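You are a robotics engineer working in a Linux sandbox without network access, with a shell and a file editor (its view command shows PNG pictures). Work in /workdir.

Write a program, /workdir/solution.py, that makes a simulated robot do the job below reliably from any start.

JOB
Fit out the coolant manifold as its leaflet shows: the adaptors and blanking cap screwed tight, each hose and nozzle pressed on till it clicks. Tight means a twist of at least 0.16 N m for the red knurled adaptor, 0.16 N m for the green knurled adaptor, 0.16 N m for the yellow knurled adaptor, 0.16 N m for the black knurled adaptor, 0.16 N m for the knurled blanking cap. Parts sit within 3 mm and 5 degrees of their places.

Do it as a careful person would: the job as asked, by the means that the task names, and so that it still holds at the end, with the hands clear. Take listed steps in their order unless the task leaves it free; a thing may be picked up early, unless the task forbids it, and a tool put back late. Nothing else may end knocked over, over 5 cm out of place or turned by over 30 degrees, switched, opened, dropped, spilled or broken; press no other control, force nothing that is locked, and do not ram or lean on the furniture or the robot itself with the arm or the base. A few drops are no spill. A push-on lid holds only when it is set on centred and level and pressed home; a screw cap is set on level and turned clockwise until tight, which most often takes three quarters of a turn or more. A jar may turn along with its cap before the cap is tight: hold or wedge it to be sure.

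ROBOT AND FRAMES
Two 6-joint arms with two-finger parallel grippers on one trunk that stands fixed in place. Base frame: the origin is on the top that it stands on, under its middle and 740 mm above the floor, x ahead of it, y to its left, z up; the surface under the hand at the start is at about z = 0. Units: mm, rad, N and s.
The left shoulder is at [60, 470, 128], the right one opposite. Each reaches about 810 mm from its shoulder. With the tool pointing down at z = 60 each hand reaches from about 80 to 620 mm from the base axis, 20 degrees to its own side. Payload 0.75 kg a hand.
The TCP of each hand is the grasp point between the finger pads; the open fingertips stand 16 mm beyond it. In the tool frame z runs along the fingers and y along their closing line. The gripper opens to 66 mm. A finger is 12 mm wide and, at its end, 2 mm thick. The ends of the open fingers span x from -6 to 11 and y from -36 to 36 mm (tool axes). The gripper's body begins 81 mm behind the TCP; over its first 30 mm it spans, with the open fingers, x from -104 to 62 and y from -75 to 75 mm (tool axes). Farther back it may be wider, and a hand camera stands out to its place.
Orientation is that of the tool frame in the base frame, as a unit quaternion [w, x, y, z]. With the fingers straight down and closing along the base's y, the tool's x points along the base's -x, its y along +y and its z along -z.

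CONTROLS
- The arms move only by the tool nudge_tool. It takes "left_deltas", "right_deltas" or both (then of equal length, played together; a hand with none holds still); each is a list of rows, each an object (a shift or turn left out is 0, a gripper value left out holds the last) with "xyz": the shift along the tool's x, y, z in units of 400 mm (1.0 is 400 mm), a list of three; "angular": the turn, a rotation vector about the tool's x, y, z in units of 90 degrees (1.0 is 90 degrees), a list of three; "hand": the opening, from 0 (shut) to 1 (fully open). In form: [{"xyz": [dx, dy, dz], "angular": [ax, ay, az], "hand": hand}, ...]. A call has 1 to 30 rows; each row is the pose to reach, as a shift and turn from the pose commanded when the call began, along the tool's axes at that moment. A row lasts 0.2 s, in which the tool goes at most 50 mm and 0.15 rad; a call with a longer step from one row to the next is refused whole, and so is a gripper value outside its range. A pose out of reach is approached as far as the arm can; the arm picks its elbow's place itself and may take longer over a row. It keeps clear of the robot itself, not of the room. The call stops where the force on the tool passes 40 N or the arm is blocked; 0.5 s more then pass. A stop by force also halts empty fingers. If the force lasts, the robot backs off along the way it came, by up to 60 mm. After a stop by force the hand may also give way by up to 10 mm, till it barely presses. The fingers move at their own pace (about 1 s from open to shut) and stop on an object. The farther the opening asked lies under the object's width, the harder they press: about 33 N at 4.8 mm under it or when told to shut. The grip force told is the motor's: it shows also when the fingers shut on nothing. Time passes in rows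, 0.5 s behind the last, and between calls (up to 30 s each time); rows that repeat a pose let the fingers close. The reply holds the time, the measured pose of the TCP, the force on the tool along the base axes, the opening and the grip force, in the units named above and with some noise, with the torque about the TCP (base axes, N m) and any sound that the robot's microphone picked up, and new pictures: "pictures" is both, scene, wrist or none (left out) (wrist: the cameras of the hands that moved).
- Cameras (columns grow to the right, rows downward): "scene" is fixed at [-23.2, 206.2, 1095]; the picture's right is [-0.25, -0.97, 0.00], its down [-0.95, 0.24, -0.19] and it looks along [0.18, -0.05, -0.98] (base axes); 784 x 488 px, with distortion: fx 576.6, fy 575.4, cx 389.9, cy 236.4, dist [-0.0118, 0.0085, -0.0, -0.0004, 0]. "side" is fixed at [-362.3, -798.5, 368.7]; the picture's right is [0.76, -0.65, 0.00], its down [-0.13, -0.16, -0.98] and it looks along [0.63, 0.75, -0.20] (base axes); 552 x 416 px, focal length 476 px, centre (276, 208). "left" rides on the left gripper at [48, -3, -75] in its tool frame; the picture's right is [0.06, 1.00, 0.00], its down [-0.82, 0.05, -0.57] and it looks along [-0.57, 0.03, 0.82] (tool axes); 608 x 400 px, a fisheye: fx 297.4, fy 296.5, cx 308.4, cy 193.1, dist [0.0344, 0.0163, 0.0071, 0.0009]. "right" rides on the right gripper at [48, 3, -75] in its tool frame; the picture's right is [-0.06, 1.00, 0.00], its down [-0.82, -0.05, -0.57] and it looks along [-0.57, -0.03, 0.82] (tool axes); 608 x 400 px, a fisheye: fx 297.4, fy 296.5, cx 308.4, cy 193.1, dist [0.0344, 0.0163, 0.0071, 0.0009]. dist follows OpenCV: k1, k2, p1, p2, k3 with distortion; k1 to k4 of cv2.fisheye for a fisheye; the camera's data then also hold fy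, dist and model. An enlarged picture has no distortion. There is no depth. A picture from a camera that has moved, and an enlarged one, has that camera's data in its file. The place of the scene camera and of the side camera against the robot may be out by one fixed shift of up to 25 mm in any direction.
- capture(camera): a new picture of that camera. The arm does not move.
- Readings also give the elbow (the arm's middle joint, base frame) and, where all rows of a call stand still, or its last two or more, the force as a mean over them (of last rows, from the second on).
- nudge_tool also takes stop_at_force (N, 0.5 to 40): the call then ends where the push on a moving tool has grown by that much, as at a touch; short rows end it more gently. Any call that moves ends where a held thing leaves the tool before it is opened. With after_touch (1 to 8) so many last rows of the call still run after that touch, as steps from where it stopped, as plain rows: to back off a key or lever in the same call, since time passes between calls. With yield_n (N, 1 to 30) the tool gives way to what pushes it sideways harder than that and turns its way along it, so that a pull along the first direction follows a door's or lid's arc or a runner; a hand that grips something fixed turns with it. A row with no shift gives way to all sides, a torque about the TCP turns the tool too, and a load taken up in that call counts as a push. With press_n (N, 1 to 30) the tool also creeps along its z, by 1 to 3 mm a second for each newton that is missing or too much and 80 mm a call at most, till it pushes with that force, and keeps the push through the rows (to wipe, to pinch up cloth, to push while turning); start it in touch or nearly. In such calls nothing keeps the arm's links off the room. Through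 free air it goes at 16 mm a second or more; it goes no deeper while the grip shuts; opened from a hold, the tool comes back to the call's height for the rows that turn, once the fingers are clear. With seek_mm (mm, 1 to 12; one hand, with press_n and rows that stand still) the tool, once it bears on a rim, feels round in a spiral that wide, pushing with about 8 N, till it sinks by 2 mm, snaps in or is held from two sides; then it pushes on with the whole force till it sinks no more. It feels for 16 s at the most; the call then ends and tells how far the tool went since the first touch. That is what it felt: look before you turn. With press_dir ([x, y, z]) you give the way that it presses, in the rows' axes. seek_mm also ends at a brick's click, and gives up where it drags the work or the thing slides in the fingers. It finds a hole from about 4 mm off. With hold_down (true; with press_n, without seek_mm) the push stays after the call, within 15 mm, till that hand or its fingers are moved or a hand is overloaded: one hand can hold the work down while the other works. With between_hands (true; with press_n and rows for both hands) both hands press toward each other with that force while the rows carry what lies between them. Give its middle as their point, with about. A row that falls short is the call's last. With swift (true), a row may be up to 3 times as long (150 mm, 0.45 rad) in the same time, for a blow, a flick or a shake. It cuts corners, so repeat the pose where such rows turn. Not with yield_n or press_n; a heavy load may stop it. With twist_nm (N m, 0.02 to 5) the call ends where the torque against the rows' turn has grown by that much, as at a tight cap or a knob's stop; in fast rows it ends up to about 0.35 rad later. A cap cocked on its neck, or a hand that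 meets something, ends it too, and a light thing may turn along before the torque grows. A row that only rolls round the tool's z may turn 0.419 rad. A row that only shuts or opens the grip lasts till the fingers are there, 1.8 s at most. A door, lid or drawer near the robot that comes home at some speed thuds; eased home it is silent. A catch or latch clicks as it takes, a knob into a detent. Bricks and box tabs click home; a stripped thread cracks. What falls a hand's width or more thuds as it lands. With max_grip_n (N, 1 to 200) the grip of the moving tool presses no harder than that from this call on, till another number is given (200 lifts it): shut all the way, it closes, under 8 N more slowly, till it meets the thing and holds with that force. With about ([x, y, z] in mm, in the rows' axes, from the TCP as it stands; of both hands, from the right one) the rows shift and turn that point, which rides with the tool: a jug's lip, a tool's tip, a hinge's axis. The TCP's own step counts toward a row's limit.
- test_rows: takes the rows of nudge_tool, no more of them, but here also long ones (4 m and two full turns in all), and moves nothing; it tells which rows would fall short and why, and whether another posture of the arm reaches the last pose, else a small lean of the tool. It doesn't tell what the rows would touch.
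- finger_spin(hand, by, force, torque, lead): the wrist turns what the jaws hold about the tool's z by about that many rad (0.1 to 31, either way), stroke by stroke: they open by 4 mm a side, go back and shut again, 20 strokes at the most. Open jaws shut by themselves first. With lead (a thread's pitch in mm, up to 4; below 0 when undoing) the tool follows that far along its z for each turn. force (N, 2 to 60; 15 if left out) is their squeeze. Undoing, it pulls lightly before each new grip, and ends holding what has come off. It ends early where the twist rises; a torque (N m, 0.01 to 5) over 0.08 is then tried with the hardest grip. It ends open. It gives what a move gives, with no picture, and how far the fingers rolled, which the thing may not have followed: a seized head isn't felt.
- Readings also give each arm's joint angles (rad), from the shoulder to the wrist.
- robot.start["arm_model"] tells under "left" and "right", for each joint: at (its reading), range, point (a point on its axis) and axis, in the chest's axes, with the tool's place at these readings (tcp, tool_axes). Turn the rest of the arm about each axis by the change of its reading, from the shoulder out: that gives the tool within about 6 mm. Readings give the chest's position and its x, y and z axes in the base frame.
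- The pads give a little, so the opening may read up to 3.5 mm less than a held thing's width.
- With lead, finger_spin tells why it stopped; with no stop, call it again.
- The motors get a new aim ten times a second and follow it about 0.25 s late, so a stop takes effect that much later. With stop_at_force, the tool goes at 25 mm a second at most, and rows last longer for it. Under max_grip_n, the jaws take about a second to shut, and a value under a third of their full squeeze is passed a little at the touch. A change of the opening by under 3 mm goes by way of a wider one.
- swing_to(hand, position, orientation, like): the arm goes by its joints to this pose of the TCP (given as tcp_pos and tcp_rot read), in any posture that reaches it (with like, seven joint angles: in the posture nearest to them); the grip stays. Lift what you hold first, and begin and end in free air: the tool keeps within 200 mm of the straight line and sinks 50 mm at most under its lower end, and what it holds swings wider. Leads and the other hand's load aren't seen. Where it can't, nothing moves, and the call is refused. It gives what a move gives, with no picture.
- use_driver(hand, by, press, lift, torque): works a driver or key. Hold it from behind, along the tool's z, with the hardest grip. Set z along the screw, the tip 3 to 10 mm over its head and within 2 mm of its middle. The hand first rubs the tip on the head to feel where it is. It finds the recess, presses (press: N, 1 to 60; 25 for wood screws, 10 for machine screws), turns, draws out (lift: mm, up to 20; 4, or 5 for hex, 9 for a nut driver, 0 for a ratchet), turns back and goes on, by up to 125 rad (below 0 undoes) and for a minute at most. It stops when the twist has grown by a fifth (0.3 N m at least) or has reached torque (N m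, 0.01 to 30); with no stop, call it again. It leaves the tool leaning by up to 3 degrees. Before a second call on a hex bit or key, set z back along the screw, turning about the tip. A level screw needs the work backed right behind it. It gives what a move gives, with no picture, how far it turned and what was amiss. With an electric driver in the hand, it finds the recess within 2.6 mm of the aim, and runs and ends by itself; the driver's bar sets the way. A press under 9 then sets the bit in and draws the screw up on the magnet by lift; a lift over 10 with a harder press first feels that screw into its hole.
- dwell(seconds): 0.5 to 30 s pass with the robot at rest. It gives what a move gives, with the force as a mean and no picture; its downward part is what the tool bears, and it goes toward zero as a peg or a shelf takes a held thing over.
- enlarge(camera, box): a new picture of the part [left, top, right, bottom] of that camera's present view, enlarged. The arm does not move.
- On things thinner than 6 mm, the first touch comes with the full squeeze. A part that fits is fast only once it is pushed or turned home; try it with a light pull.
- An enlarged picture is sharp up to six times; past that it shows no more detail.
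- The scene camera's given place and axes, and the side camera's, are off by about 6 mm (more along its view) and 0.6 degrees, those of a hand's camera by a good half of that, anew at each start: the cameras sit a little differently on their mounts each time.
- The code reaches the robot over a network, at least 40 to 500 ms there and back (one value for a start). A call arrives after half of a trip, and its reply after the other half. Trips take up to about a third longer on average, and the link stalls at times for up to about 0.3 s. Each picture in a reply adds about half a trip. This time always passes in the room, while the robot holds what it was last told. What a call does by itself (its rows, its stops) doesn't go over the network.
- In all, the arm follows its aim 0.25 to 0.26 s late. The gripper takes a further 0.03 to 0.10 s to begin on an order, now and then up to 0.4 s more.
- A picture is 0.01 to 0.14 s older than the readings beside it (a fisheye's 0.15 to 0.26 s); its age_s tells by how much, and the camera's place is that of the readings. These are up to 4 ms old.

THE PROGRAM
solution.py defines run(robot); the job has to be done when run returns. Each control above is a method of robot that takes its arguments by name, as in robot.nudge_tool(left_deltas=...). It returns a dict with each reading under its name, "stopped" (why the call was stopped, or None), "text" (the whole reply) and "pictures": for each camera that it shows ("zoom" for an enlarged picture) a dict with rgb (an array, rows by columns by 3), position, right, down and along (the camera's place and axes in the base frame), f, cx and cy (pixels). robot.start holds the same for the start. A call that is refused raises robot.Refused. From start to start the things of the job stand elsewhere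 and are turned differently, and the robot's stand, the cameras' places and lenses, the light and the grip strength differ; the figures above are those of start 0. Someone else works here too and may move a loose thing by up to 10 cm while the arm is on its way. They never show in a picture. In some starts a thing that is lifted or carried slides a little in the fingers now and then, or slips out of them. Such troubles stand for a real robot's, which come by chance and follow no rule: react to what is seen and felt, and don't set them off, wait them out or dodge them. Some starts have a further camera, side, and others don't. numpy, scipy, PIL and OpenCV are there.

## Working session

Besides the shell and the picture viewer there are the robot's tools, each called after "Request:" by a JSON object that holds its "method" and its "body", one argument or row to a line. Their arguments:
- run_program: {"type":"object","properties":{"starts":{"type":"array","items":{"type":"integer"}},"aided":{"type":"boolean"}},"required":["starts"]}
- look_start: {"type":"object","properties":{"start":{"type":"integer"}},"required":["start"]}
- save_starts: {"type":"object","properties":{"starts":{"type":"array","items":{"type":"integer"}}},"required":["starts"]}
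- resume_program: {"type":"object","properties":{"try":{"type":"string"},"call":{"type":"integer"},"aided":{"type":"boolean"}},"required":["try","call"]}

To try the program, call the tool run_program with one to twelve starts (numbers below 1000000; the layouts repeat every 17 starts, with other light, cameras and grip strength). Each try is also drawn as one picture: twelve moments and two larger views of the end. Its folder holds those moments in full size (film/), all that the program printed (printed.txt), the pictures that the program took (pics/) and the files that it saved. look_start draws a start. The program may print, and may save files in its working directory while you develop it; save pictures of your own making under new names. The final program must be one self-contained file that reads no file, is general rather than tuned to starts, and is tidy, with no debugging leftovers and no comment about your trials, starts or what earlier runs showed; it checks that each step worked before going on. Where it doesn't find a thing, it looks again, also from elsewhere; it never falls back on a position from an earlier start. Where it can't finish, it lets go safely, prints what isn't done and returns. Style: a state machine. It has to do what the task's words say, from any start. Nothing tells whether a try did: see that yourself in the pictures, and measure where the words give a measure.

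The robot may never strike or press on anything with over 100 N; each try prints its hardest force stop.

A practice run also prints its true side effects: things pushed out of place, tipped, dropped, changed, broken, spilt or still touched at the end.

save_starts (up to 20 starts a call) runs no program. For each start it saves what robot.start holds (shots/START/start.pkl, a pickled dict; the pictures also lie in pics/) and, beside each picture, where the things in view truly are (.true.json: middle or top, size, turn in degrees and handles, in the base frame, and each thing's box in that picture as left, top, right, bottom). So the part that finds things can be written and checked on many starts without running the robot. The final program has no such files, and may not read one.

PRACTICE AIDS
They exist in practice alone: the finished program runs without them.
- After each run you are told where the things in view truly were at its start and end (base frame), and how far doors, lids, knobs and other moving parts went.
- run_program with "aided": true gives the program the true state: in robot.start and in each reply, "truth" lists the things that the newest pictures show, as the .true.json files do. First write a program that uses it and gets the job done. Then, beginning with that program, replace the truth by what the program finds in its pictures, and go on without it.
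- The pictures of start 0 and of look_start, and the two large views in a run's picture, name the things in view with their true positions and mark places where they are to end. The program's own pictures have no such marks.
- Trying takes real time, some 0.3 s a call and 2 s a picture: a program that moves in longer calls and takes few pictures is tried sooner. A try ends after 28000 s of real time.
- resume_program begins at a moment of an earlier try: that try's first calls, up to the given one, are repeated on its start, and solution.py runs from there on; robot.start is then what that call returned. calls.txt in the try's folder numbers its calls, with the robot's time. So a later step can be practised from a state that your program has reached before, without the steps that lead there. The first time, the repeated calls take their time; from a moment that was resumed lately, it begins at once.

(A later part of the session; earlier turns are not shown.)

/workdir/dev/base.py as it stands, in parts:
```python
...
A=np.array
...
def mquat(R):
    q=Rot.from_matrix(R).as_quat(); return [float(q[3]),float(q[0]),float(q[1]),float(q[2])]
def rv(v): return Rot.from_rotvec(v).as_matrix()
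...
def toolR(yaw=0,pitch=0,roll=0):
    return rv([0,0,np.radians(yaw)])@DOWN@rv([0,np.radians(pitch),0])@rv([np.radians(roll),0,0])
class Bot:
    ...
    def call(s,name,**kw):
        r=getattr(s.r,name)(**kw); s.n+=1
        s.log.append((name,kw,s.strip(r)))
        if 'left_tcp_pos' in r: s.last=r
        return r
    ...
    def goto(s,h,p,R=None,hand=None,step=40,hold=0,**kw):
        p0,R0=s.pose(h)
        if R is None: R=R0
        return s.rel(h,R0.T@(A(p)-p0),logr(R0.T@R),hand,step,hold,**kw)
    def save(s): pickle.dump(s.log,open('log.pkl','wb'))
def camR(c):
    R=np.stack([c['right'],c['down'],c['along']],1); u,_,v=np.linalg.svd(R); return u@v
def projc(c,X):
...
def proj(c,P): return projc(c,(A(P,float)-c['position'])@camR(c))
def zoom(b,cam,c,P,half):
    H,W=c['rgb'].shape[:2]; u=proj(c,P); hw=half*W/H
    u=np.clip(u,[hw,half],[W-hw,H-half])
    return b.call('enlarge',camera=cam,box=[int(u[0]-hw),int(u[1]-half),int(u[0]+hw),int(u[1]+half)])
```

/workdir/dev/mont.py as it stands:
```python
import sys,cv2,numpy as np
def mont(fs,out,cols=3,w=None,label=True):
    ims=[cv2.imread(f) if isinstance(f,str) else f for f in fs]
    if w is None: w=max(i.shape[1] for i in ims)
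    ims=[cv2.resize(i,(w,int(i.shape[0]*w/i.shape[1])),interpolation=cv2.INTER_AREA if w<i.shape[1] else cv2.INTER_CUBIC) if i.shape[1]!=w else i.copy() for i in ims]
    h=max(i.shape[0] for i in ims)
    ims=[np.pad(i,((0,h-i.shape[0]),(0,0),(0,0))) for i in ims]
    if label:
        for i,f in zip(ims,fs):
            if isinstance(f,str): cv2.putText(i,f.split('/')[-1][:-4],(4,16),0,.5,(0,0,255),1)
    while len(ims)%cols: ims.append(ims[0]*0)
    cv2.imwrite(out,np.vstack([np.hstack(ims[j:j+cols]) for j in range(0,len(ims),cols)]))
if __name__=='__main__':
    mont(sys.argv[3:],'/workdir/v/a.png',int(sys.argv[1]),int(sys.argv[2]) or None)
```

View /workdir/v/a.png

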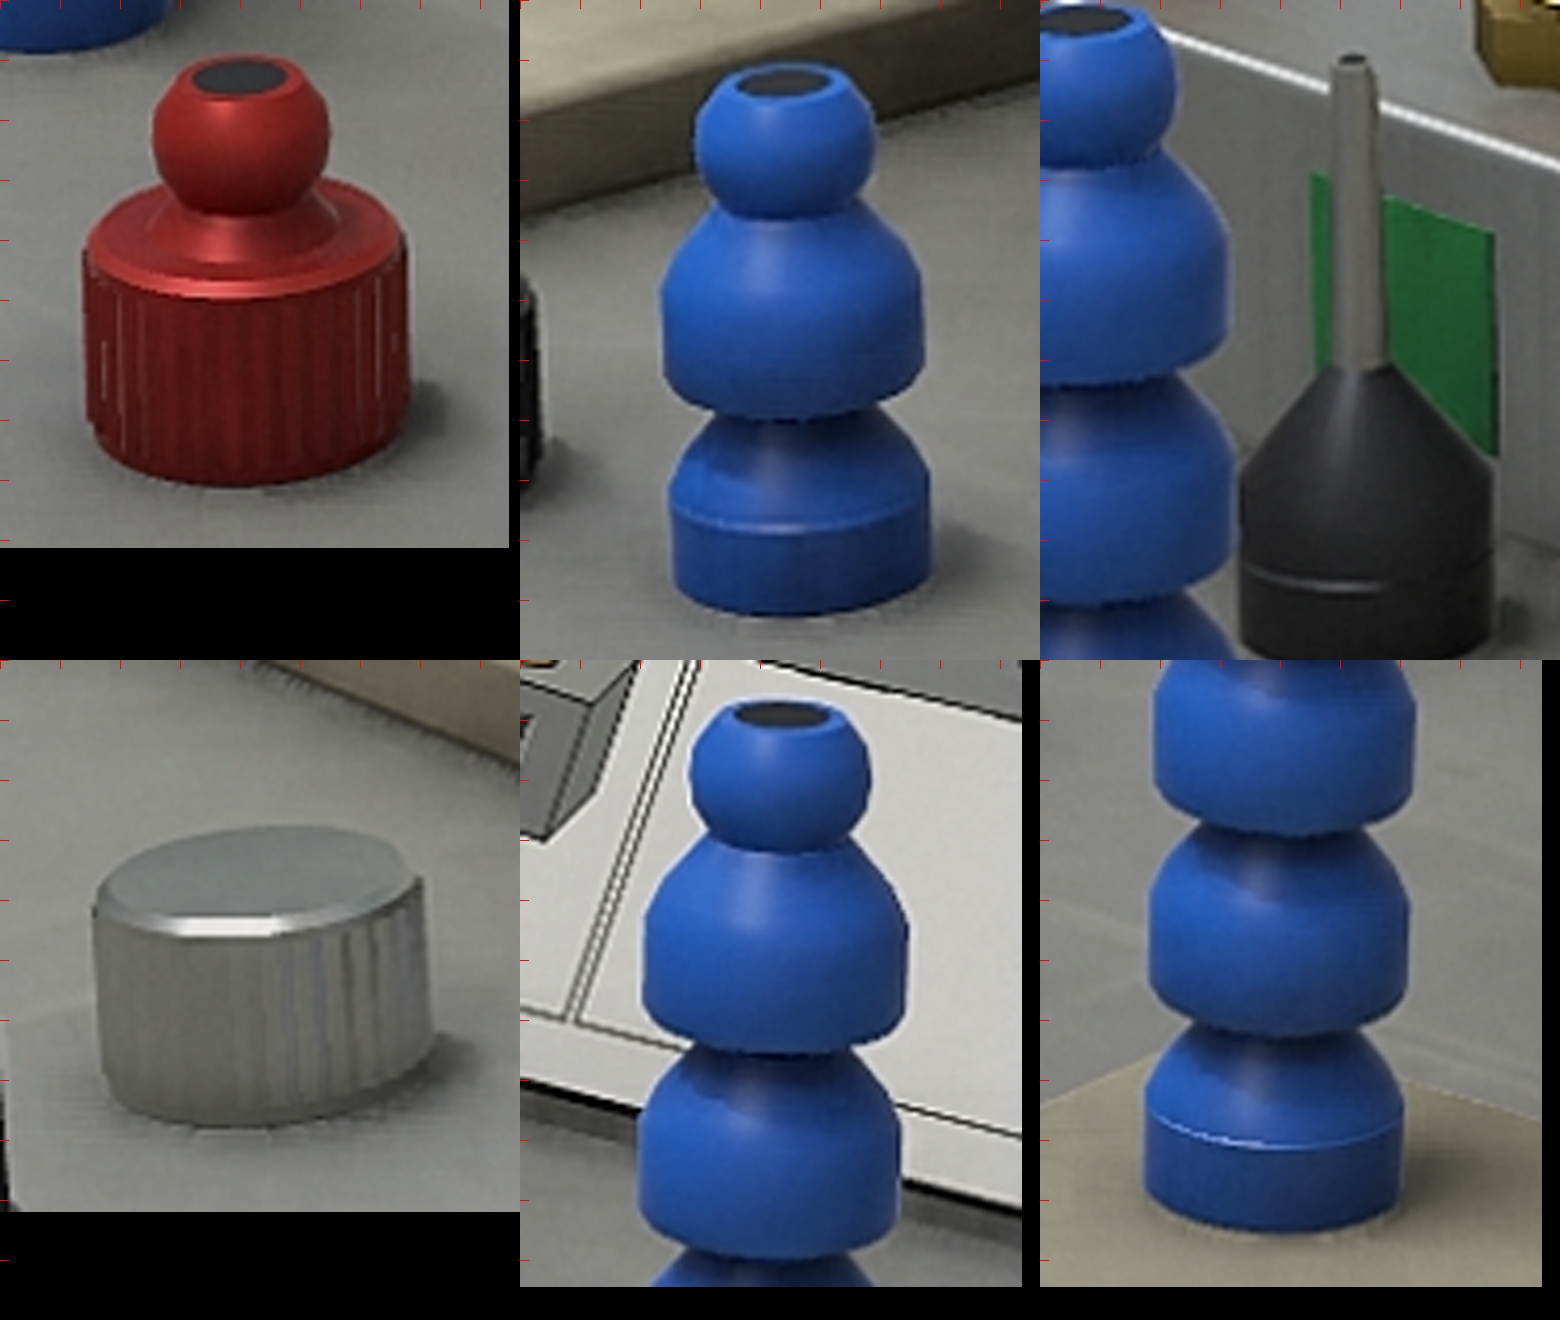

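```bash
cd /workdir; cat > dev/e3.py <<'E'
def run(robot):
    b=Bot(robot)
    T={t['name']:A(t['centre']) for t in robot.start['truth']}
    def look(h,n,yaw,half=55,dist=80,z=62):
        P=T[n]; d=rv([0,0,np.radians(yaw)])@A([1.,0,0])
        R=toolR(yaw,-48)
        p=P-d*dist; p[2]=170
        r=b.call('swing_to',hand=h,position=list(map(float,p)),orientation=mquat(R))
        p[2]=z
        b.goto(h,p,R,hold=1)
        c=b.call('capture',camera=h)['pictures'][h]
        zoom(b,h,c,P,half)
        p[2]=200; b.goto(h,p,R)
    for a in PLAN[int(T['red knurled adaptor'][0])]:
        try: look(*a)
        except robot.Refused as e: print(a,e)
    b.save()
PLAN={428:[('right','stub nozzle',85,45),('left','knurled blanking cap',-25,45)],
 469:[('right','flare nozzle',65,45,50),('right','black knurled adaptor',80,45,50),('left','knurled blanking cap',-65,45)],
 390:[('left','cone nozzle',-75,45,70),('left','flare nozzle',-90,45,70),('right','medium hose',85,60,40)],
 180:[('left','short hose',-60,50,100,80),('right','red knurled adaptor',80,45)]}
E
cat dev/base.py dev/e3.py > solution.py
```

```text
(no output)
```

Request:
{"method": "run_program", "body": {
  "starts": [7,3,0,5],
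  "aided": true
}}

```text
start 7: the program ran to its end; ended at 14 s after 10 calls; force stops 0; side effects: none; picture: runs/006_start7/film.png
truly, at the start (base frame, mm): red knurled adaptor middle [428.0, -50.0, 16.0], turned -91.0 degrees; longest hose middle [425.0, -196.0, 60.0], turned -93.0 degrees; cone nozzle middle [409.0, 17.0, 18.0], turned 8.0 degrees; green knurled adaptor middle [239.0, 324.0, 16.0], turned 122.0 degrees; medium hose middle [434.0, 87.0, 30.0], turned -74.0 degrees; needle nozzle middle [424.0, -98.0, 25.0], turned 14.0 degrees; yellow knurled adaptor middle [296.0, 172.0, 16.0], turned -85.0 degrees; short hose middle [117.0, -248.0, 22.0], turned -117.0 degrees; flare nozzle middle [452.0, -298.0, 18.0], turned -134.0 degrees; black knurled adaptor middle [401.0, 299.0, 28.0], turned 45.0 degrees; long hose middle [367.0, -101.0, 39.0], turned -54.0 degrees; stub nozzle middle [122.0, -60.0, 12.0], turned 36.0 degrees; knurled blanking cap middle [377.0, 359.0, 9.0], turned 31.0 degrees; wheel arbor middle [405.0, -385.0, 104.0], turned -90.0 degrees; knurled nut middle [405.0, -465.0, 20.0], turned -90.0 degrees; brass bush middle [325.0, -465.0, 26.0], turned -90.0 degrees
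truly, at the end (base frame, mm): red knurled adaptor middle [428.0, -50.0, 16.0], turned -91.0 degrees; longest hose middle [425.0, -196.0, 60.0], turned -93.0 degrees; cone nozzle middle [409.0, 17.0, 18.0], turned 8.0 degrees; green knurled adaptor middle [239.0, 324.0, 16.0], turned 122.0 degrees; medium hose middle [434.0, 87.0, 30.0], turned -74.0 degrees; needle nozzle middle [424.0, -98.0, 25.0], turned 14.0 degrees; yellow knurled adaptor middle [296.0, 172.0, 16.0], turned -85.0 degrees; short hose middle [117.0, -248.0, 22.0], turned -117.0 degrees; flare nozzle middle [452.0, -298.0, 18.0], turned -134.0 degrees; black knurled adaptor middle [401.0, 299.0, 28.0], turned 45.0 degrees; long hose middle [367.0, -101.0, 39.0], turned -54.0 degrees; stub nozzle middle [122.0, -60.0, 12.0], turned 36.0 degrees; knurled blanking cap middle [377.0, 359.0, 9.0], turned 31.0 degrees; fittings board middle [300.0, 245.0, 9.0], turned -90.0 degrees; hose board middle [333.0, -221.0, 10.0], turned -93.0 degrees; address label middle [188.0, 650.0, 75.0], turned -90.0 degrees

start 3: the program ran to its end; ended at 17 s after 15 calls; force stops 0; side effects: none; picture: runs/006_start3/film.png
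truly, at the start (base frame, mm): red knurled adaptor middle [469.0, 50.0, 16.0], turned -74.0 degrees; longest hose middle [460.0, -147.0, 60.0], turned -82.0 degrees; cone nozzle middle [421.0, -65.0, 18.0], turned 126.0 degrees; green knurled adaptor middle [398.0, 366.0, 16.0], turned -35.0 degrees; medium hose middle [275.0, -282.0, 30.0], turned 103.0 degrees; needle nozzle middle [203.0, -141.0, 25.0], turned -142.0 degrees; yellow knurled adaptor middle [214.0, 335.0, 16.0], turned 36.0 degrees; short hose middle [535.0, -248.0, 22.0], turned -35.0 degrees; flare nozzle middle [191.0, -199.0, 18.0], turned -112.0 degrees; black knurled adaptor middle [165.0, -30.0, 16.0], turned -137.0 degrees; long hose middle [465.0, -61.0, 39.0], turned 121.0 degrees; stub nozzle middle [378.0, 57.0, 12.0], turned -66.0 degrees; knurled blanking cap middle [206.0, 178.0, 9.0], turned -18.0 degrees; brass bush middle [375.0, -465.0, 26.0], turned -90.0 degrees; knurled nut middle [455.0, -465.0, 20.0], turned -90.0 degrees; wheel arbor middle [455.0, -385.0, 104.0], turned -90.0 degrees
truly, at the end (base frame, mm): red knurled adaptor middle [469.0, 50.0, 16.0], turned -74.0 degrees; longest hose middle [460.0, -147.0, 60.0], turned -82.0 degrees; cone nozzle middle [421.0, -65.0, 18.0], turned 126.0 degrees; green knurled adaptor middle [398.0, 366.0, 16.0], turned -35.0 degrees; medium hose middle [275.0, -282.0, 30.0], turned 103.0 degrees; needle nozzle middle [203.0, -141.0, 25.0], turned -142.0 degrees; yellow knurled adaptor middle [214.0, 335.0, 16.0], turned 36.0 degrees; short hose middle [535.0, -248.0, 22.0], turned -35.0 degrees; flare nozzle middle [191.0, -199.0, 18.0], turned -112.0 degrees; black knurled adaptor middle [165.0, -30.0, 16.0], turned -137.0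 degrees; long hose middle [465.0, -61.0, 39.0], turned 121.0 degrees; stub nozzle middle [378.0, 57.0, 12.0], turned -66.0 degrees; knurled blanking cap middle [206.0, 178.0, 9.0], turned -18.0 degrees; fittings board middle [350.0, 245.0, 9.0], turned -90.0 degrees; hose board middle [375.0, -189.0, 10.0], turned -82.0 degrees; red spacer middle [290.0, -385.0, 21.0], turned -90.0 degrees

start 0: the program ran to its end; ended at 16 s after 15 calls; force stops 0; side effects: wp arbor tipped; wp arbor was pushed out of place; picture: runs/006_start0/film.png
truly, at the start (base frame, mm): red knurled adaptor middle [390.0, 36.0, 16.0], turned -17.0 degrees; longest hose middle [355.0, -122.0, 60.0], turned -84.0 degrees; cone nozzle middle [147.0, 130.0, 18.0], turned -60.0 degrees; green knurled adaptor middle [91.0, -11.0, 16.0], turned 137.0 degrees; medium hose middle [98.0, -179.0, 30.0], turned -158.0 degrees; needle nozzle middle [353.0, 103.0, 25.0], turned -22.0 degrees; yellow knurled adaptor middle [299.0, 389.0, 16.0], turned -40.0 degrees; short hose middle [346.0, 185.0, 22.0], turned -151.0 degrees; flare nozzle middle [68.0, 105.0, 18.0], turned 118.0 degrees; black knurled adaptor middle [139.0, 54.0, 16.0], turned 32.0 degrees; long hose middle [310.0, 119.0, 39.0], turned -96.0 degrees; stub nozzle middle [251.0, -263.0, 12.0], turned -170.0 degrees; knurled blanking cap middle [90.0, 309.0, 9.0], turned 55.0 degrees; wheel arbor middle [355.0, -335.0, 104.0], turned -90.0 degrees; knurled nut middle [355.0, -415.0, 20.0], turned -90.0 degrees; wheel pack leaflet middle [529.0, -560.0, 133.0], turned -90.0 degrees
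truly, at the end (base frame, mm): red knurled adaptor middle [390.0, 36.0, 16.0], turned -17.0 degrees; longest hose middle [355.0, -122.0, 60.0], turned -84.0 degrees; cone nozzle middle [147.0, 130.0, 18.0], turned -60.0 degrees; green knurled adaptor middle [91.0, -11.0, 16.0], turned 137.0 degrees; medium hose middle [98.0, -179.0, 30.0], turned -158.0 degrees; needle nozzle middle [353.0, 103.0, 25.0], turned -22.0 degrees; yellow knurled adaptor middle [299.0, 389.0, 16.0], turned -40.0 degrees; short hose middle [346.0, 185.0, 22.0], turned -151.0 degrees; flare nozzle middle [68.0, 105.0, 18.0], turned 118.0 degrees; black knurled adaptor middle [139.0, 54.0, 16.0], turned 32.0 degrees; long hose middle [310.0, 119.0, 39.0], turned -96.0 degrees; stub nozzle middle [251.0, -263.0, 12.0], turned -170.0 degrees; knurled blanking cap middle [90.0, 309.0, 9.0], turned 55.0 degrees; red spacer middle [190.0, -335.0, 21.0], turned -90.0 degrees; hose board middle [269.0, -161.0, 10.0], turned -84.0 degrees; black spacer middle [275.0, -335.0, 24.0], turned -90.0 degrees

start 5: the program ran to its end; ended at 16 s after 10 calls; force stops 0; side effects: none; picture: runs/006_start5/film.png
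truly, at the start (base frame, mm): red knurled adaptor middle [180.0, -31.0, 16.0], turned 19.0 degrees; longest hose middle [369.0, -126.0, 60.0], turned -87.0 degrees; cone nozzle middle [481.0, -232.0, 18.0], turned -171.0 degrees; green knurled adaptor middle [270.0, 383.0, 16.0], turned -107.0 degrees; medium hose middle [450.0, 9.0, 30.0], turned 29.0 degrees; needle nozzle middle [292.0, 103.0, 25.0], turned -14.0 degrees; yellow knurled adaptor middle [465.0, 133.0, 16.0], turned -59.0 degrees; short hose middle [237.0, 144.0, 22.0], turned 83.0 degrees; flare nozzle middle [414.0, 89.0, 18.0], turned 130.0 degrees; black knurled adaptor middle [225.0, 188.0, 16.0], turned -36.0 degrees; long hose middle [227.0, 55.0, 39.0], turned -53.0 degrees; stub nozzle middle [214.0, -249.0, 11.0], turned 14.0 degrees; knurled blanking cap middle [173.0, 207.0, 9.0], turned 150.0 degrees; brass bush middle [375.0, -415.0, 26.0], turned -90.0 degrees; wheel arbor middle [455.0, -335.0, 104.0], turned -90.0 degrees; knurled nut middle [455.0, -415.0, 20.0], turned -90.0 degrees
truly, at the end (base frame, mm): red knurled adaptor middle [180.0, -31.0, 16.0], turned 19.0 degrees; longest hose middle [369.0, -126.0, 60.0], turned -87.0 degrees; cone nozzle middle [481.0, -232.0, 18.0], turned -171.0 degrees; green knurled adaptor middle [270.0, 383.0, 16.0], turned -107.0 degrees; medium hose middle [450.0, 9.0, 30.0], turned 29.0 degrees; needle nozzle middle [292.0, 103.0, 25.0], turned -14.0 degrees; yellow knurled adaptor middle [465.0, 133.0, 16.0], turned -59.0 degrees; short hose middle [237.0, 144.0, 22.0], turned 83.0 degrees; flare nozzle middle [414.0, 89.0, 18.0], turned 130.0 degrees; black knurled adaptor middle [225.0, 188.0, 16.0], turned -36.0 degrees; long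 hose middle [227.0, 55.0, 39.0], turned -53.0 degrees; stub nozzle middle [214.0, -249.0, 11.0], turned 14.0 degrees; knurled blanking cap middle [173.0, 207.0, 9.0], turned 150.0 degrees; fittings board middle [350.0, 295.0, 9.0], turned -90.0 degrees; hose board middle [280.0, -160.0, 10.0], turned -87.0 degrees; red spacer middle [290.0, -335.0, 21.0], turned -90.0 degrees
```

```bash
cd /workdir; python3 dev/mont.py 4 400 runs/006*/pics/*zoom.png
```

```text
(no output)
```

View /workdir/v/a.png

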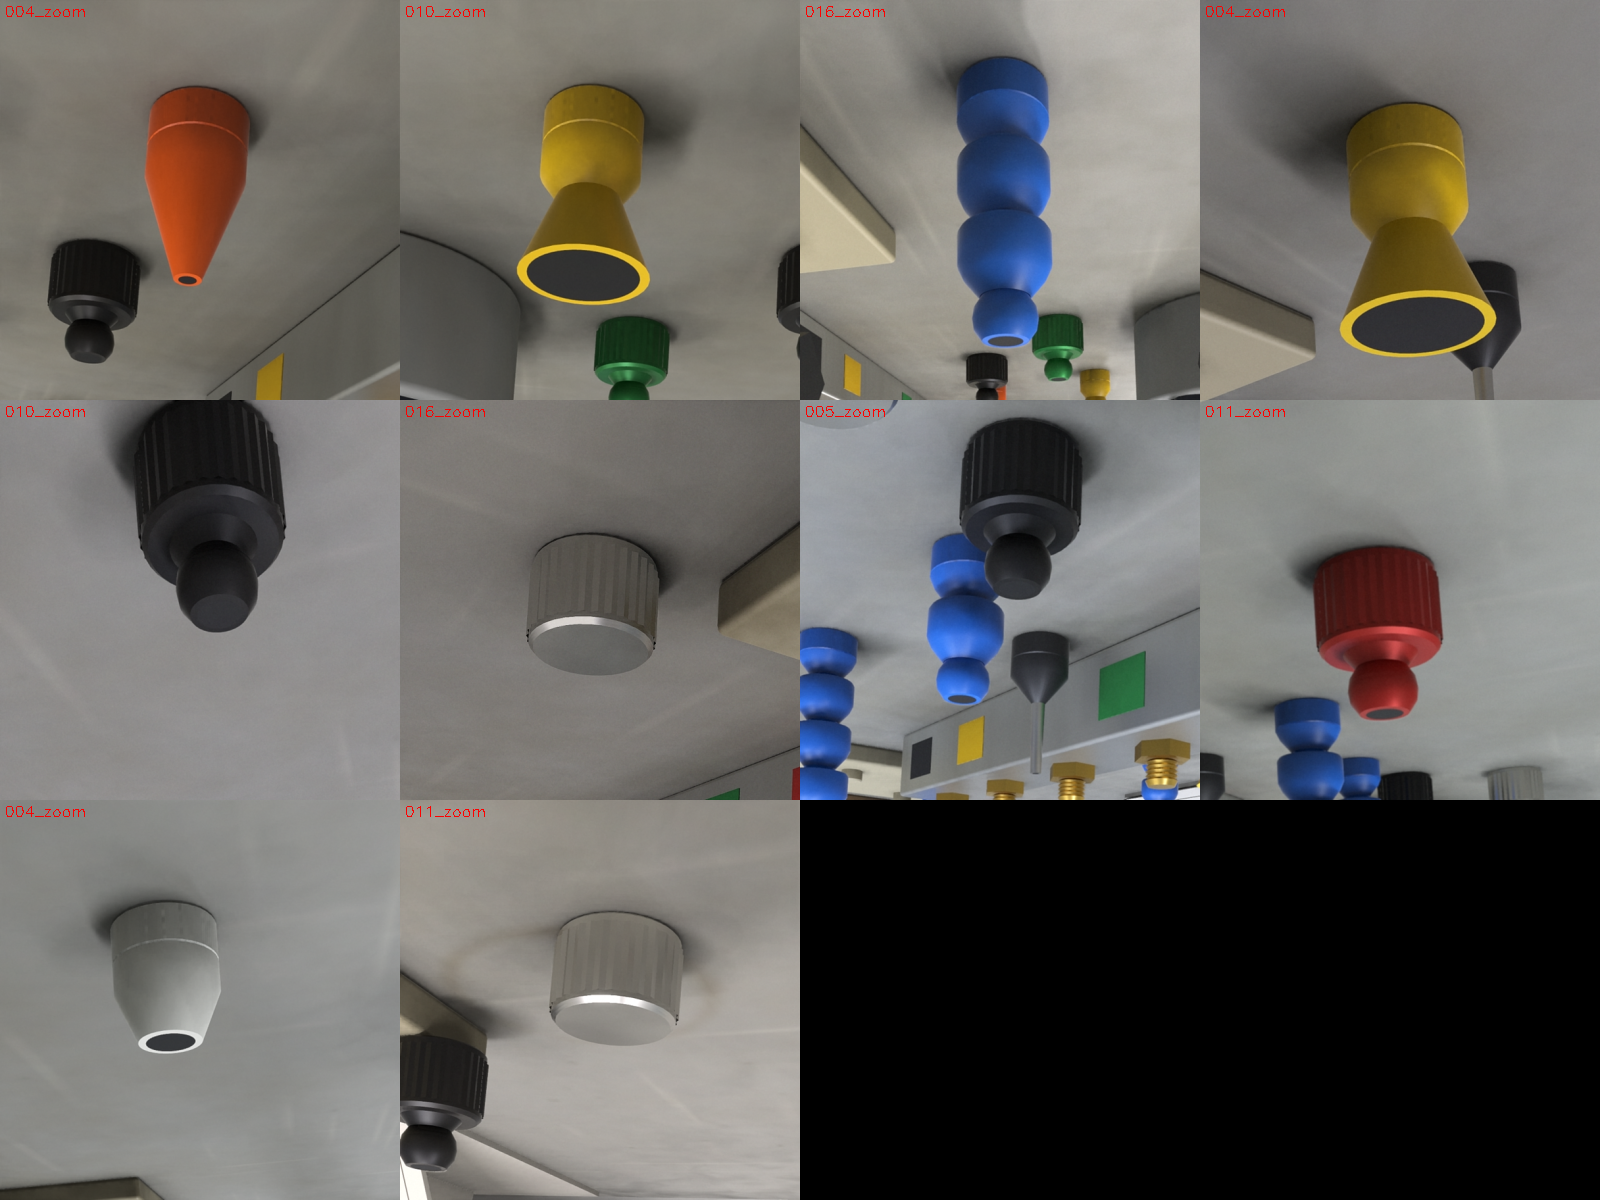

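```bash
cd /workdir; cat > dev/an3.py <<'E'
import sys; sys.path.insert(0,'/workdir/dev')
from base import *
import json,glob
from mont import mont
from scipy.optimize import least_squares
np.set_printoptions(precision=2,suppress=True,linewidth=170)
def load(f):
    c=json.load(open(f[:-4]+'.json')); c={k:(A(v) if isinstance(v,list) else v) for k,v in c.items()}
    c['rgb']=cv2.imread(f)[:,:,::-1].copy(); return c
def outline(prof,C,step=.8):
    """points and normals, object frame"""
    z,r=prof.T; dz,dr=np.diff(z),np.diff(r); L=np.hypot(dz,dr); nr,nz=dz/L,-dr/L
    rho=np.hypot(C[0],C[1]); pc=np.arctan2(C[1],C[0])
    out=[]
    for i in range(len(L)):
        if abs(nr[i])>1e-6:
            cs=(nr[i]*r[i]-nz[i]*(C[2]-z[i]))/(nr[i]*rho)
            if abs(cs)<1:
                t=(np.arange(int(L[i]/step)+1)+.5)/(int(L[i]/step)+1)
                for s in (-1,1):
                    a=pc+s*np.arccos(cs); out.append(np.stack([z[i]+t*dz[i],r[i]+t*dr[i],a+0*t,nr[i]+0*t,nz[i]+0*t,i+t],1))
        if i and nr[i-1]*nz[i]-nz[i-1]*nr[i]>0:
            n=int(2*np.pi*r[i]/step)+4; a=np.arange(n)*2*np.pi/n
            f0,f1=[nr[k]*(rho*np.cos(a)-r[i])+nz[k]*(C[2]-z[i]) for k in (i-1,i)]
            m=f0*f1<0; w=(f0/(f0-f1+1e-12))[m]
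            out.append(np.stack([z[i]+0*w,r[i]+0*w,pc+a[m],nr[i-1]*(1-w)+nr[i]*w,nz[i-1]*(1-w)+nz[i]*w,i+0*w],1))
    o=np.vstack(out); c,s=np.cos(o[:,2]),np.sin(o[:,2])
    P=np.stack([o[:,1]*c,o[:,1]*s,o[:,0]],1); N=np.stack([o[:,3]*c,o[:,3]*s,o[:,4]],1); N/=np.linalg.norm(N,axis=1)[:,None]
    d=P-C; d/=np.linalg.norm(d,axis=1)[:,None]
    Q=(P+.35*N)[:,None]+d[:,None]*np.arange(-40,40,.7)[None,:,None]
    ok=~(np.hypot(Q[...,0],Q[...,1])<np.interp(Q[...,2],z+1e-6*np.arange(len(z)),r,0,0)).any(1)
    return P[ok],N[ok],o[ok]
def ball(zc,r,z0,z1): return [(z,np.sqrt(r*r-(z-zc)**2)) for z in np.linspace(z0,z1,6)]
def hose(n,x):
    p=[(0,0)]
    for k in range(n):
        z=k*x[0]; p+=[(z+(k>0)*x[1],x[2]),(z+x[3],x[4]),(z+x[5],x[6]),(z+x[0],x[7])]
    return p+ball(z+x[8],x[9],z+x[0]+.8,z+25.5)+[(z+25.5,0)]
M={'cone':(lambda x:[(0,0),(0,x[0]),(x[1],x[0]),(36,x[2]),(36,0)],[10.6,14,3]),
'flare':(lambda x:[(0,0),(0,x[0]),(x[1],x[0]),(x[2],x[3]),(36,14),(36,0)],[10.6,14,20,6.5]),
'stub':(lambda x:[(0,0),(0,x[0]),(x[1],x[0]),(24,x[2]),(24,0)],[10.6,14,6.5]),
'adaptor':(lambda x:[(0,0),(0,x[0]),(x[1],x[0]),(x[2],11.5),(x[2]+.01,8),(20.5,5)]+ball(x[3],x[4],21,31)+[(31,0)],[13,17,18,26,7]),
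'cap':(lambda x:[(0,0),(0,x[0]),(x[1],x[0]),(18,x[2]),(18,0)],[13,17,12]),
'hose3':(lambda x:hose(3,x),[17.5,.1,10.3,8,10.6,13,8.2,5.5,21,7]),
}
T=[('006_start0/pics/004','cone',[147,130,0]),('006_start0/pics/010','flare',[68,105,0]),('006_start0/pics/016','hose3',[98,-179,0]),('006_start3/pics/016','cap',[206,178,0]),('006_start5/pics/011','adaptor',[180,-31,0]),('006_start7/pics/004','stub',[122,-60,0])]
ims=[]
for f,n,P0 in T:
    c=load('runs/'+f+'_zoom.png'); fn,x0=M[n]; x0=A(x0,float)
    lab=cv2.GaussianBlur(cv2.cvtColor(c['rgb'],cv2.COLOR_RGB2LAB).astype(np.float32)*A([.5,1,1],np.float32),(0,0),1.2)
    gx,gy=cv2.Sobel(lab,-1,1,0)/8,cv2.Sobel(lab,-1,0,1)/8
    y=np.r_[np.zeros(5),x0]; P0=A(P0,float)
    def pts(y):
        R=rv([y[3],y[4],0]); p=P0+y[:3]; P,N,o=outline(A(fn(y[5:]),float),R.T@(c['position']-p))
        u=proj(c,P@R.T+p); nn=proj(c,(P+.1*N)@R.T+p)-u; return u,nn/np.linalg.norm(nn,axis=1)[:,None],o
    def grad(q,nn):
        q=q.astype(np.float32); a,b=[cv2.remap(g,q[...,0],q[...,1],cv2.INTER_LINEAR) for g in (gx,gy)]
        return np.linalg.norm(a*nn[:,None,0,None]+b*nn[:,None,1,None],axis=2)
    u,nn,_=pts(y); S=np.stack(np.meshgrid(np.arange(-130,131,3),np.arange(-130,131,3)),-1).reshape(-1,2)
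    s=S[np.minimum(grad(u[:,None]+S,nn),2).mean(0).argmax()]
    y[:3]=camR(c)@np.r_[s,0]*((P0-c['position'])@c['along'])/c['f']
    for sg in (8,6,5,4,3,3,2,2,2,2):
        u,nn,o=pts(y); t=np.arange(-3*sg,3*sg+.1,.25); g=grad(u[:,None]+nn[:,None]*t[:,None],nn)
        k=(g*np.exp(-t**2/2/sg**2/4)).argmax(1); tgt=u+nn*t[k,None]
        def res(y2):
            pr=A(fn(y2[5:]),float); idx=np.arange(len(pr)); z,r=np.interp(o[:,5],idx,pr[:,0]),np.interp(o[:,5],idx,pr[:,1])
            P=np.stack([r*np.cos(o[:,2]),r*np.sin(o[:,2]),z],1)
            return np.r_[((proj(c,P@rv([y2[3],y2[4],0]).T+P0+y2[:3])-tgt)*nn).sum(1),(y2[5:]-x0)*(1 if sg<6 else 30),y2[3:5]*30,y2[:3]*.1]
        r=least_squares(res,y,loss='cauchy'); y=r.x
    print(n,y[:3],np.degrees(y[3:5]),y[5:],np.median(abs(r.fun)))
    im=c['rgb'][:,:,::-1].copy()
    for q in pts(y)[0]: cv2.circle(im,tuple(np.round(q*16).astype(int)),16,(0,255,0),-1,cv2.LINE_AA,4)
    ims.append(im[::-1,::-1][30:580,60:560].copy())
mont(ims,'v/a.png',3)
E
python3 dev/an3.py
```

```text
cone [-0.73 -2.49 -4.71] [ 1.   -1.23] [11.03 13.76  3.22] 0.2326711588715607
flare [-2.49 -3.91 -6.06] [-0.21 -1.16] [11.2  13.82 19.27  7.17] 0.2601948915301622
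hose3 [-1.25 -2.27 -0.14] [1.02 1.34] [17.68  1.12 10.75  8.43 10.83 11.26  9.58  4.48 20.95  7.45] 0.24520348347248624
cap [  2.74 -10.97  -5.81] [-2.19 -1.67] [15.16 16.55 14.4 ] 0.2675781072507013
adaptor [6.06 2.3  6.47] [ 2.28 -2.06] [13.6  16.06 18.13 25.99  7.44] 0.47097402290603696
stub [ 6.84 -3.15 -4.99] [-0.33 -1.68] [11.28 13.79  6.96] 0.27213361643110123
```

View /workdir/v/a.png

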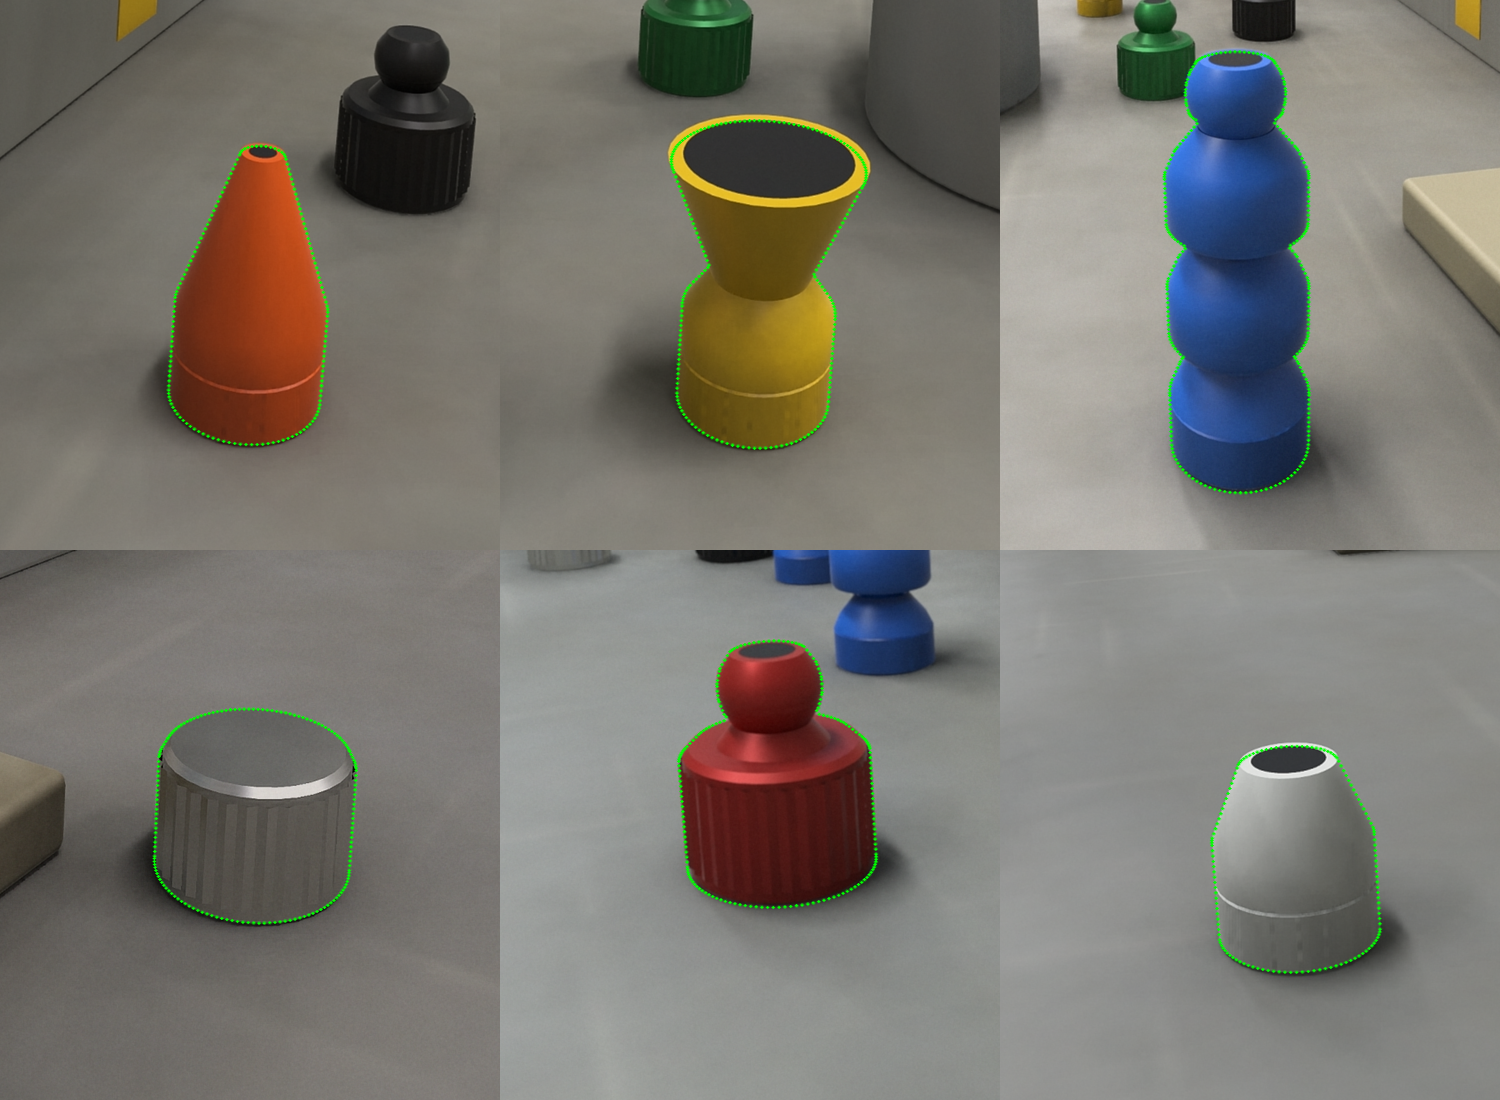

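```bash
cd /workdir; cat > dev/vis0.py <<'E'
from base import *
import json,glob
from mont import mont
from scipy.optimize import least_squares
np.set_printoptions(precision=2,suppress=True,linewidth=170)
def load(f):
    c=json.load(open(f[:-4]+'.json')); c={k:(A(v) if isinstance(v,list) else v) for k,v in c.items()}
    c['rgb']=cv2.imread(f)[:,:,::-1].copy(); return c
E
sed -n '/^def outline/,/^def ball/p' dev/an3.py >> dev/vis0.py; cat >> dev/vis0.py <<'E'
def hose(n):
    p=[(0,0)]
    for k in range(n):
        z=k*17.55; p+=[(z+(k>0)*1.0,10.75),(z+8.4,10.75),(z+11.3,9.5),(z+17.55,4.6)]
    return p+ball(z+20.6,7.35,z+18.3,z+25.5)+[(z+25.5,0)]
NOZ=[(0,0),(0,10.75),(14,10.75)]
ADA=[(0,0),(0,13),(16.5,13),(18,11.5),(18.01,8.3),(20.5,5)]+ball(25.9,7.3,21,31)+[(31,0)]
PROF={'cone nozzle':NOZ+[(36,3.2),(36,0)],'flare nozzle':NOZ+[(19.5,6.9),(36,14),(36,0)],'stub nozzle':NOZ+[(24,6.9),(24,0)],
'needle nozzle':NOZ+[(24,2.4),(50,1.7),(50,0)],'knurled blanking cap':[(0,0),(0,13),(17,13),(18,12),(18,0)],
'short hose':hose(2),'medium hose':hose(3),'long hose':hose(4),'longest hose':hose(5)}
for c in ('red','green','yellow','black'): PROF[c+' knurled adaptor']=ADA
PROF={k:A(v,float) for k,v in PROF.items()}
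def hue(n):
    for k,v in (('hose',(.25,-.97)),('red',(.87,.5)),('green',(-.85,.52)),('yellow',(0,1)),('flare',(0,1)),('cone',(.7,.7))):
        if k in n: return A([0,*v])
    if 'black' in n or 'needle' in n: return A([-.6,0,0])
E
cat > dev/an4.py <<'E'
import sys; sys.path.insert(0,'/workdir/dev')
from vis0 import *
d=sys.argv[1]; log=pickle.load(open(d+'/log.pkl','rb'))
T=[t for t in log[0][2]['truth'] if t['name'] in PROF and t['tilt']==0 and hue(t['name']) is not None]
files=[f for f in sorted(glob.glob(d+'/pics/*.png')) if '/000_' not in f]
caps=[]
for name,kw,r in log:
    if 'left_tcp_pos' in r: last=r
    if name=='capture': caps.append((kw['camera'],last))
out=[];ims=[]
for f,(h,st) in zip(files,caps):
    c=load(f); R0=camR(c); p0=c['position']
    lab=cv2.GaussianBlur(cv2.cvtColor(c['rgb'],cv2.COLOR_RGB2LAB).astype(np.float32),(0,0),.7)
    dark=cv2.morphologyEx((lab[...,0]<75).astype(np.uint8),cv2.MORPH_OPEN,np.ones((3,3)))
    n,lb=cv2.connectedComponents(dark); fm=np.isin(lb,[lb[330,70],lb[330,540]])&(dark>0); fm=cv2.dilate(fm.astype(np.uint8),np.ones((7,7)))
    G=np.concatenate([cv2.Sobel(lab,-1,1,0)/8,cv2.Sobel(lab,-1,0,1)/8],2); G[fm>0]=0
    Ps,Ns,Hs=[],[],[]
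    for t in T:
        foot=A([*t['centre'][:2],t['foot_top_z'][0]]); P,N,_=outline(PROF[t['name']],p0-foot,2.)
        Ps.append(P+foot);Ns.append(N);Hs.append(np.tile(hue(t['name']),(len(P),1)))
    P,N,Hh=map(np.vstack,(Ps,Ns,Hs))
    def pr(x,P): return projc(c,(P-p0-x[:3])@(rv(x[3:])@R0))
    def resp(q,nn):
        q=q.astype(np.float32); a,b=[cv2.remap(np.ascontiguousarray(G[...,k:k+3]),q[...,0],q[...,1],cv2.INTER_LINEAR) for k in (0,3)]
        return np.maximum(0,-((a*nn[:,None,0,None]+b*nn[:,None,1,None])*Hh[:,None]).sum(2))
    def nrm(x):
        u=pr(x,P); ray=P-p0-x[:3]; tg=pr(x,P+.1*np.cross(ray/np.linalg.norm(ray,axis=1)[:,None],N))-u
        nn=np.stack([tg[:,1],-tg[:,0]],1); nn/=np.linalg.norm(nn,axis=1)[:,None]; nn*=np.sign(((pr(x,P+.1*N)-u)*nn).sum(1))[:,None]
        return u,nn
    best=None
    x=np.zeros(6); u,nn=nrm(x)
    W=np.radians(np.stack(np.meshgrid(np.arange(-7,7.1,.5),np.arange(-7,7.1,.5),np.arange(-6,6.1,2)),-1).reshape(-1,3))@R0.T
    q=np.stack([pr(np.r_[0,0,0,w],P) for w in W],1)
    x[3:]=W[np.minimum(resp(q,nn),6).mean(0).argmax()]
    for sg in (5,4,3,3,2,2,1.5,1,1):
        u,nn=nrm(x); t=np.arange(-3*sg,3*sg+.1,.2); g=resp(u[:,None]+nn[:,None]*t[:,None],nn)
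        k=(g*np.exp(-t**2/8/sg**2)).argmax(1); tgt=u+nn*t[k,None]; ok=g.max(1)>3
        s=least_squares(lambda x:np.r_[((pr(x,P)-tgt)*nn).sum(1)[ok],x[:3]*.02],x,loss='cauchy',f_scale=sg/2,x_scale=[1,1,1,.003,.003,.003]); x=s.x
    q=A(st[h+'_joint angles'])
    print(h,ok.sum(),'dp',x[:3],'dw',np.degrees(x[3:]),'med %.2f'%np.median(abs(s.fun)),q[[0,1,3,4,5,6]])
    out.append((h,st,c['position'],R0,x,np.median(abs(s.fun)),s.jac.T@s.jac))
pickle.dump((log[0][2],out),open(d+'/poses.pkl','wb'))
E
python3 dev/an4.py runs/004_start5; python3 dev/an4.py runs/004_start3 | cut -c1-70
```

```text
left 617 dp [-1.46  5.02  9.66] dw [-1.96  3.13 -2.48] med 0.20 [1.08 0.22 1.3  0.07 1.65 1.62]
left 675 dp [ 1.25  8.53 10.22] dw [-2.27  3.25 -2.73] med 0.20 [1.13 0.38 1.07 0.15 1.82 1.13]
left 595 dp [3.29 8.69 5.26] dw [-1.54  3.23 -2.32] med 0.20 [ 1.12  0.16  1.41 -0.06  1.61  0.04]
left 572 dp [ 0.    6.02 10.6 ] dw [-2.46  2.36 -2.14] med 0.20 [1.09 0.28 1.32 0.29 1.48 1.65]
left 507 dp [4.6  5.2  0.95] dw [-2.4   3.3  -1.95] med 0.21 [ 0.9   0.07  1.58 -0.16  1.7  -1.02]
left 458 dp [ 5.1  11.75  4.24] dw [-2.15  2.55 -3.19] med 0.21 [0.99 0.53 0.79 0.03 1.77 0.08]
left 598 dp [3.71 9.18 7.03] dw [-2.5   3.08 -2.28] med 0.21 [1.04 0.49 1.07 0.12 1.75 0.3 ]
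left 409 dp [3.72 5.67 3.25] dw [-1.62  3.33 -1.7 ] med 0.20 [ 0.88  0.37  1.28 -0.29  1.66 -0.84]
left 677 dp [0.63 8.96 4.26] dw [-2.18  2.95 -2.14] med 0.21 [ 0.89  0.1   1.49 -0.14  1.61  0.01]
left 804 dp [5.29 6.98 2.12] dw [-2.73  2.99 -2.51] med 0.21 [ 0.79  0.27  1.18 -0.13  1.9  -0.86]
left 633 dp [3.43 7.68 6.21] dw [-1.43  3.86 -2.24] med 0.20 [ 1.18  0.24  1.31 -0.1   1.83  0.13]
left 654 dp [-0.89  8.29  6.78] dw [-2.52  2.38 -1.94] med 0.20 [0.9  0.18 1.51 0.08 1.47 0.58]
left 597 dp [10.05  8.15  3.45] dw [-1.86  2.82 -3.71] med 0.21 [ 0.94  0.84  0.26 -0.11  2.07 -0.8 ]
left 744 dp [4.94 7.63 3.57] dw [-1.34  3.52 -2.23] med 0.20 [ 1.13  0.22  1.36 -0.15  1.66 -0.39]
left 609 dp [4.39 7.74 5.12] dw [-2.8   3.59 -2.19] med 0.21 [0.98 0.22 1.32 0.04 1.96 0.01]
left 482 dp [-1.83  4.52  9.3 ] dw [-1.82  3.15 -2.26] med 0.20 [1.18 0.39 1.2  0.06 1.61 1.86]
right 622 dp [-6.54  2.94 -3.62] dw [-0.78 -1.98 -3.86] med 0.38 [ 1.07  0.65  0.63 -0.08  1.96 -0.83]
right 631 dp [ 0.04 10.35 -5.54] dw [-1.49 -1.37 -3.58] med 0.20 [1.16 0.41 1.15 0.09 1.64 1.05]
right 847 dp [-6.02  4.8  -4.18] dw [-0.81 -2.01 -3.59] med 0.39 [ 1.08  0.04  1.48 -0.03  1.68 -0.26]
right 428 dp [-4.27 11.08 -6.22] dw [-2.2  -2.23 -3.79] med 0.20 [1.04 0.72 0.56 0.14 2.18 0.49]
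right 547 dp [-5.57  3.98 -1.87] dw [-0.78 -2.19 -3.34] med 0.39 [ 1.11  0.32  1.3  -0.17  1.62 -0.76]
right 385 dp [ 2.82 10.42 -6.1 ] dw [-1.56 -1.06 -3.77] med 0.21 [1.03 0.42 0.98 0.12 1.67 1.64]
right 780 dp [-4.93  6.44 -4.62] dw [-0.51 -1.86 -3.46] med 0.39 [ 1.25  0.38  1.15 -0.09  1.66  0.15]
right 740 dp [-4.26 11.16 -4.35] dw [-1.54 -1.35 -4.16] med 0.21 [0.98 0.68 0.48 0.05 2.03 0.28]
right 812 dp [-6.67  7.93 -4.15] dw [-1.64 -2.6  -3.59] med 0.39 [ 1.17  0.63  0.8   0.03  1.99 -0.02]
right 430 dp [ 3.7   9.84 -6.32] dw [-1.54 -1.39 -3.67] med 0.21 [1.11 0.38 1.13 0.08 1.68 1.72]
right 438 dp [-4.54 11.85 -5.8 ] dw [-2.1  -2.32 -3.87] med 0.20 [1.1  0.69 0.55 0.12 2.2  0.61]
right 343 dp [-3.48 10.45 -5.68] dw [-1.93 -2.07 -3.83] med 0.21 [1.08 0.71 0.55 0.12 2.19 0.47]
right 741 dp [-6.32  5.81 -1.94] dw [-1.47 -2.36 -3.53] med 0.20 [ 1.03  0.45  0.98 -0.09  1.91 -0.61]
right 575 dp [-1.7   9.15 -5.94] dw [-0.97 -1.78 -3.73] med 0.20 [ 1.15  0.46  1.01 -0.02  1.74  0.66]
right 639 dp [ 0.29  9.91 -6.17] dw [-1.86 -1.59 -3.45] med 0.21 [1.15 0.45 1.17 0.15 1.65 1.18]
right 673 dp [-7.53  7.18 -3.16] dw [-1.59 -3.03 -3.53] med 0.21 [ 1.12  0.72  0.59 -0.1   2.2  -0.37]
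left 332 dp [-3.51  3.82 -6.87] dw [-1.38  0.6   0.01] med 0.20 [1.09 
left 671 dp [-2.48  5.29 -6.96] dw [-1.49  0.78 -0.  ] med 0.20 [1.12 
left 594 dp [ 6.42 -0.11 -3.71] dw [-0.57  1.57 -0.1 ] med 0.39 [ 1.12
left 406 dp [-3.96  1.42 -5.71] dw [-1.38  0.75  0.18] med 0.21 [1.09 
left 430 dp [  2.53   1.62 -10.42] dw [-1.14  0.74  0.18] med 0.20 [ 0
left 699 dp [ 0.28  2.29 -8.26] dw [-1.19  0.55  0.02] med 0.20 [0.99 
left 470 dp [ 1.25  4.26 -7.59] dw [-1.41  1.    0.01] med 0.22 [1.04 
left 424 dp [ 2.9   2.54 -8.46] dw [-0.96  0.71  0.25] med 0.20 [ 0.87
left 649 dp [ 3.79  5.28 -9.1 ] dw [-1.51  0.84 -0.03] med 0.21 [ 0.89
left 865 dp [ 1.54  1.75 -9.31] dw [-0.91  0.56  0.06] med 0.21 [ 0.79
left 644 dp [ 3.11  4.94 -8.27] dw [-1.25  1.12 -0.03] med 0.22 [ 1.19
left 523 dp [ 0.19  4.03 -8.52] dw [-1.49  0.72  0.05] med 0.21 [0.9  
left 695 dp [  4.16  -0.23 -10.31] dw [-0.41  1.03 -0.12] med 0.21 [ 0
left 653 dp [-0.07 -1.18 -6.22] dw [-0.66  0.73  0.48] med 0.22 [ 1.13
left 496 dp [ 1.07  4.93 -9.44] dw [-1.29  0.87  0.1 ] med 0.20 [0.99 
left 168 dp [ 1.52  1.59 -1.2 ] dw [-1.27  1.93  0.2 ] med 0.20 [1.18 
right 490 dp [ 3.85 -2.5  -6.15] dw [-0.27  1.46 -1.08] med 0.21 [ 1.0
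right 771 dp [ 5.91 -3.99 -4.29] dw [-0.57  1.59 -1.18] med 0.21 [1.17
right 548 dp [ 3.27 -2.84 -6.61] dw [-0.18  1.35 -1.27] med 0.22 [ 1.0
right 508 dp [ 5.35 -4.36 -5.01] dw [-0.65  1.3  -0.74] med 0.21 [1.04
right 587 dp [ 2.5  -3.77 -7.29] dw [-0.13  1.   -1.65] med 0.21 [ 1.1
right 575 dp [ 5.47 -5.6  -4.93] dw [-0.21  1.79 -0.91] med 0.21 [1.03
right 599 dp [ 5.09 -2.69 -5.39] dw [-0.49  1.25 -1.38] med 0.39 [ 1.2
right 457 dp [ 8.23 -3.57 -3.39] dw [-0.39  1.94 -0.74] med 0.20 [0.98
right 336 dp [ 4.51 -3.68 -5.59] dw [-0.52  1.15 -1.04] med 0.20 [ 1.1
right 513 dp [ 5.6  -6.95 -4.3 ] dw [-0.15  1.71 -1.17] med 0.31 [1.11
right 533 dp [ 5.49 -4.75 -5.2 ] dw [-0.65  1.23 -0.73] med 0.21 [1.1 
right 587 dp [ 6.18 -4.49 -4.76] dw [-0.61  1.36 -0.72] med 0.21 [1.09
right 463 dp [ 5.06 -3.04 -6.18] dw [-0.25  1.55 -1.18] med 0.20 [ 1.0
right 431 dp [ 7.02 -4.18 -3.46] dw [-0.32  1.74 -1.2 ] med 0.21 [ 1.1
right 749 dp [ 5.04 -4.17 -4.61] dw [-0.73  1.52 -1.07] med 0.38 [1.14
right 331 dp [ 4.31 -3.58 -5.18] dw [-0.46  1.11 -1.28] med 0.21 [ 1.1
```

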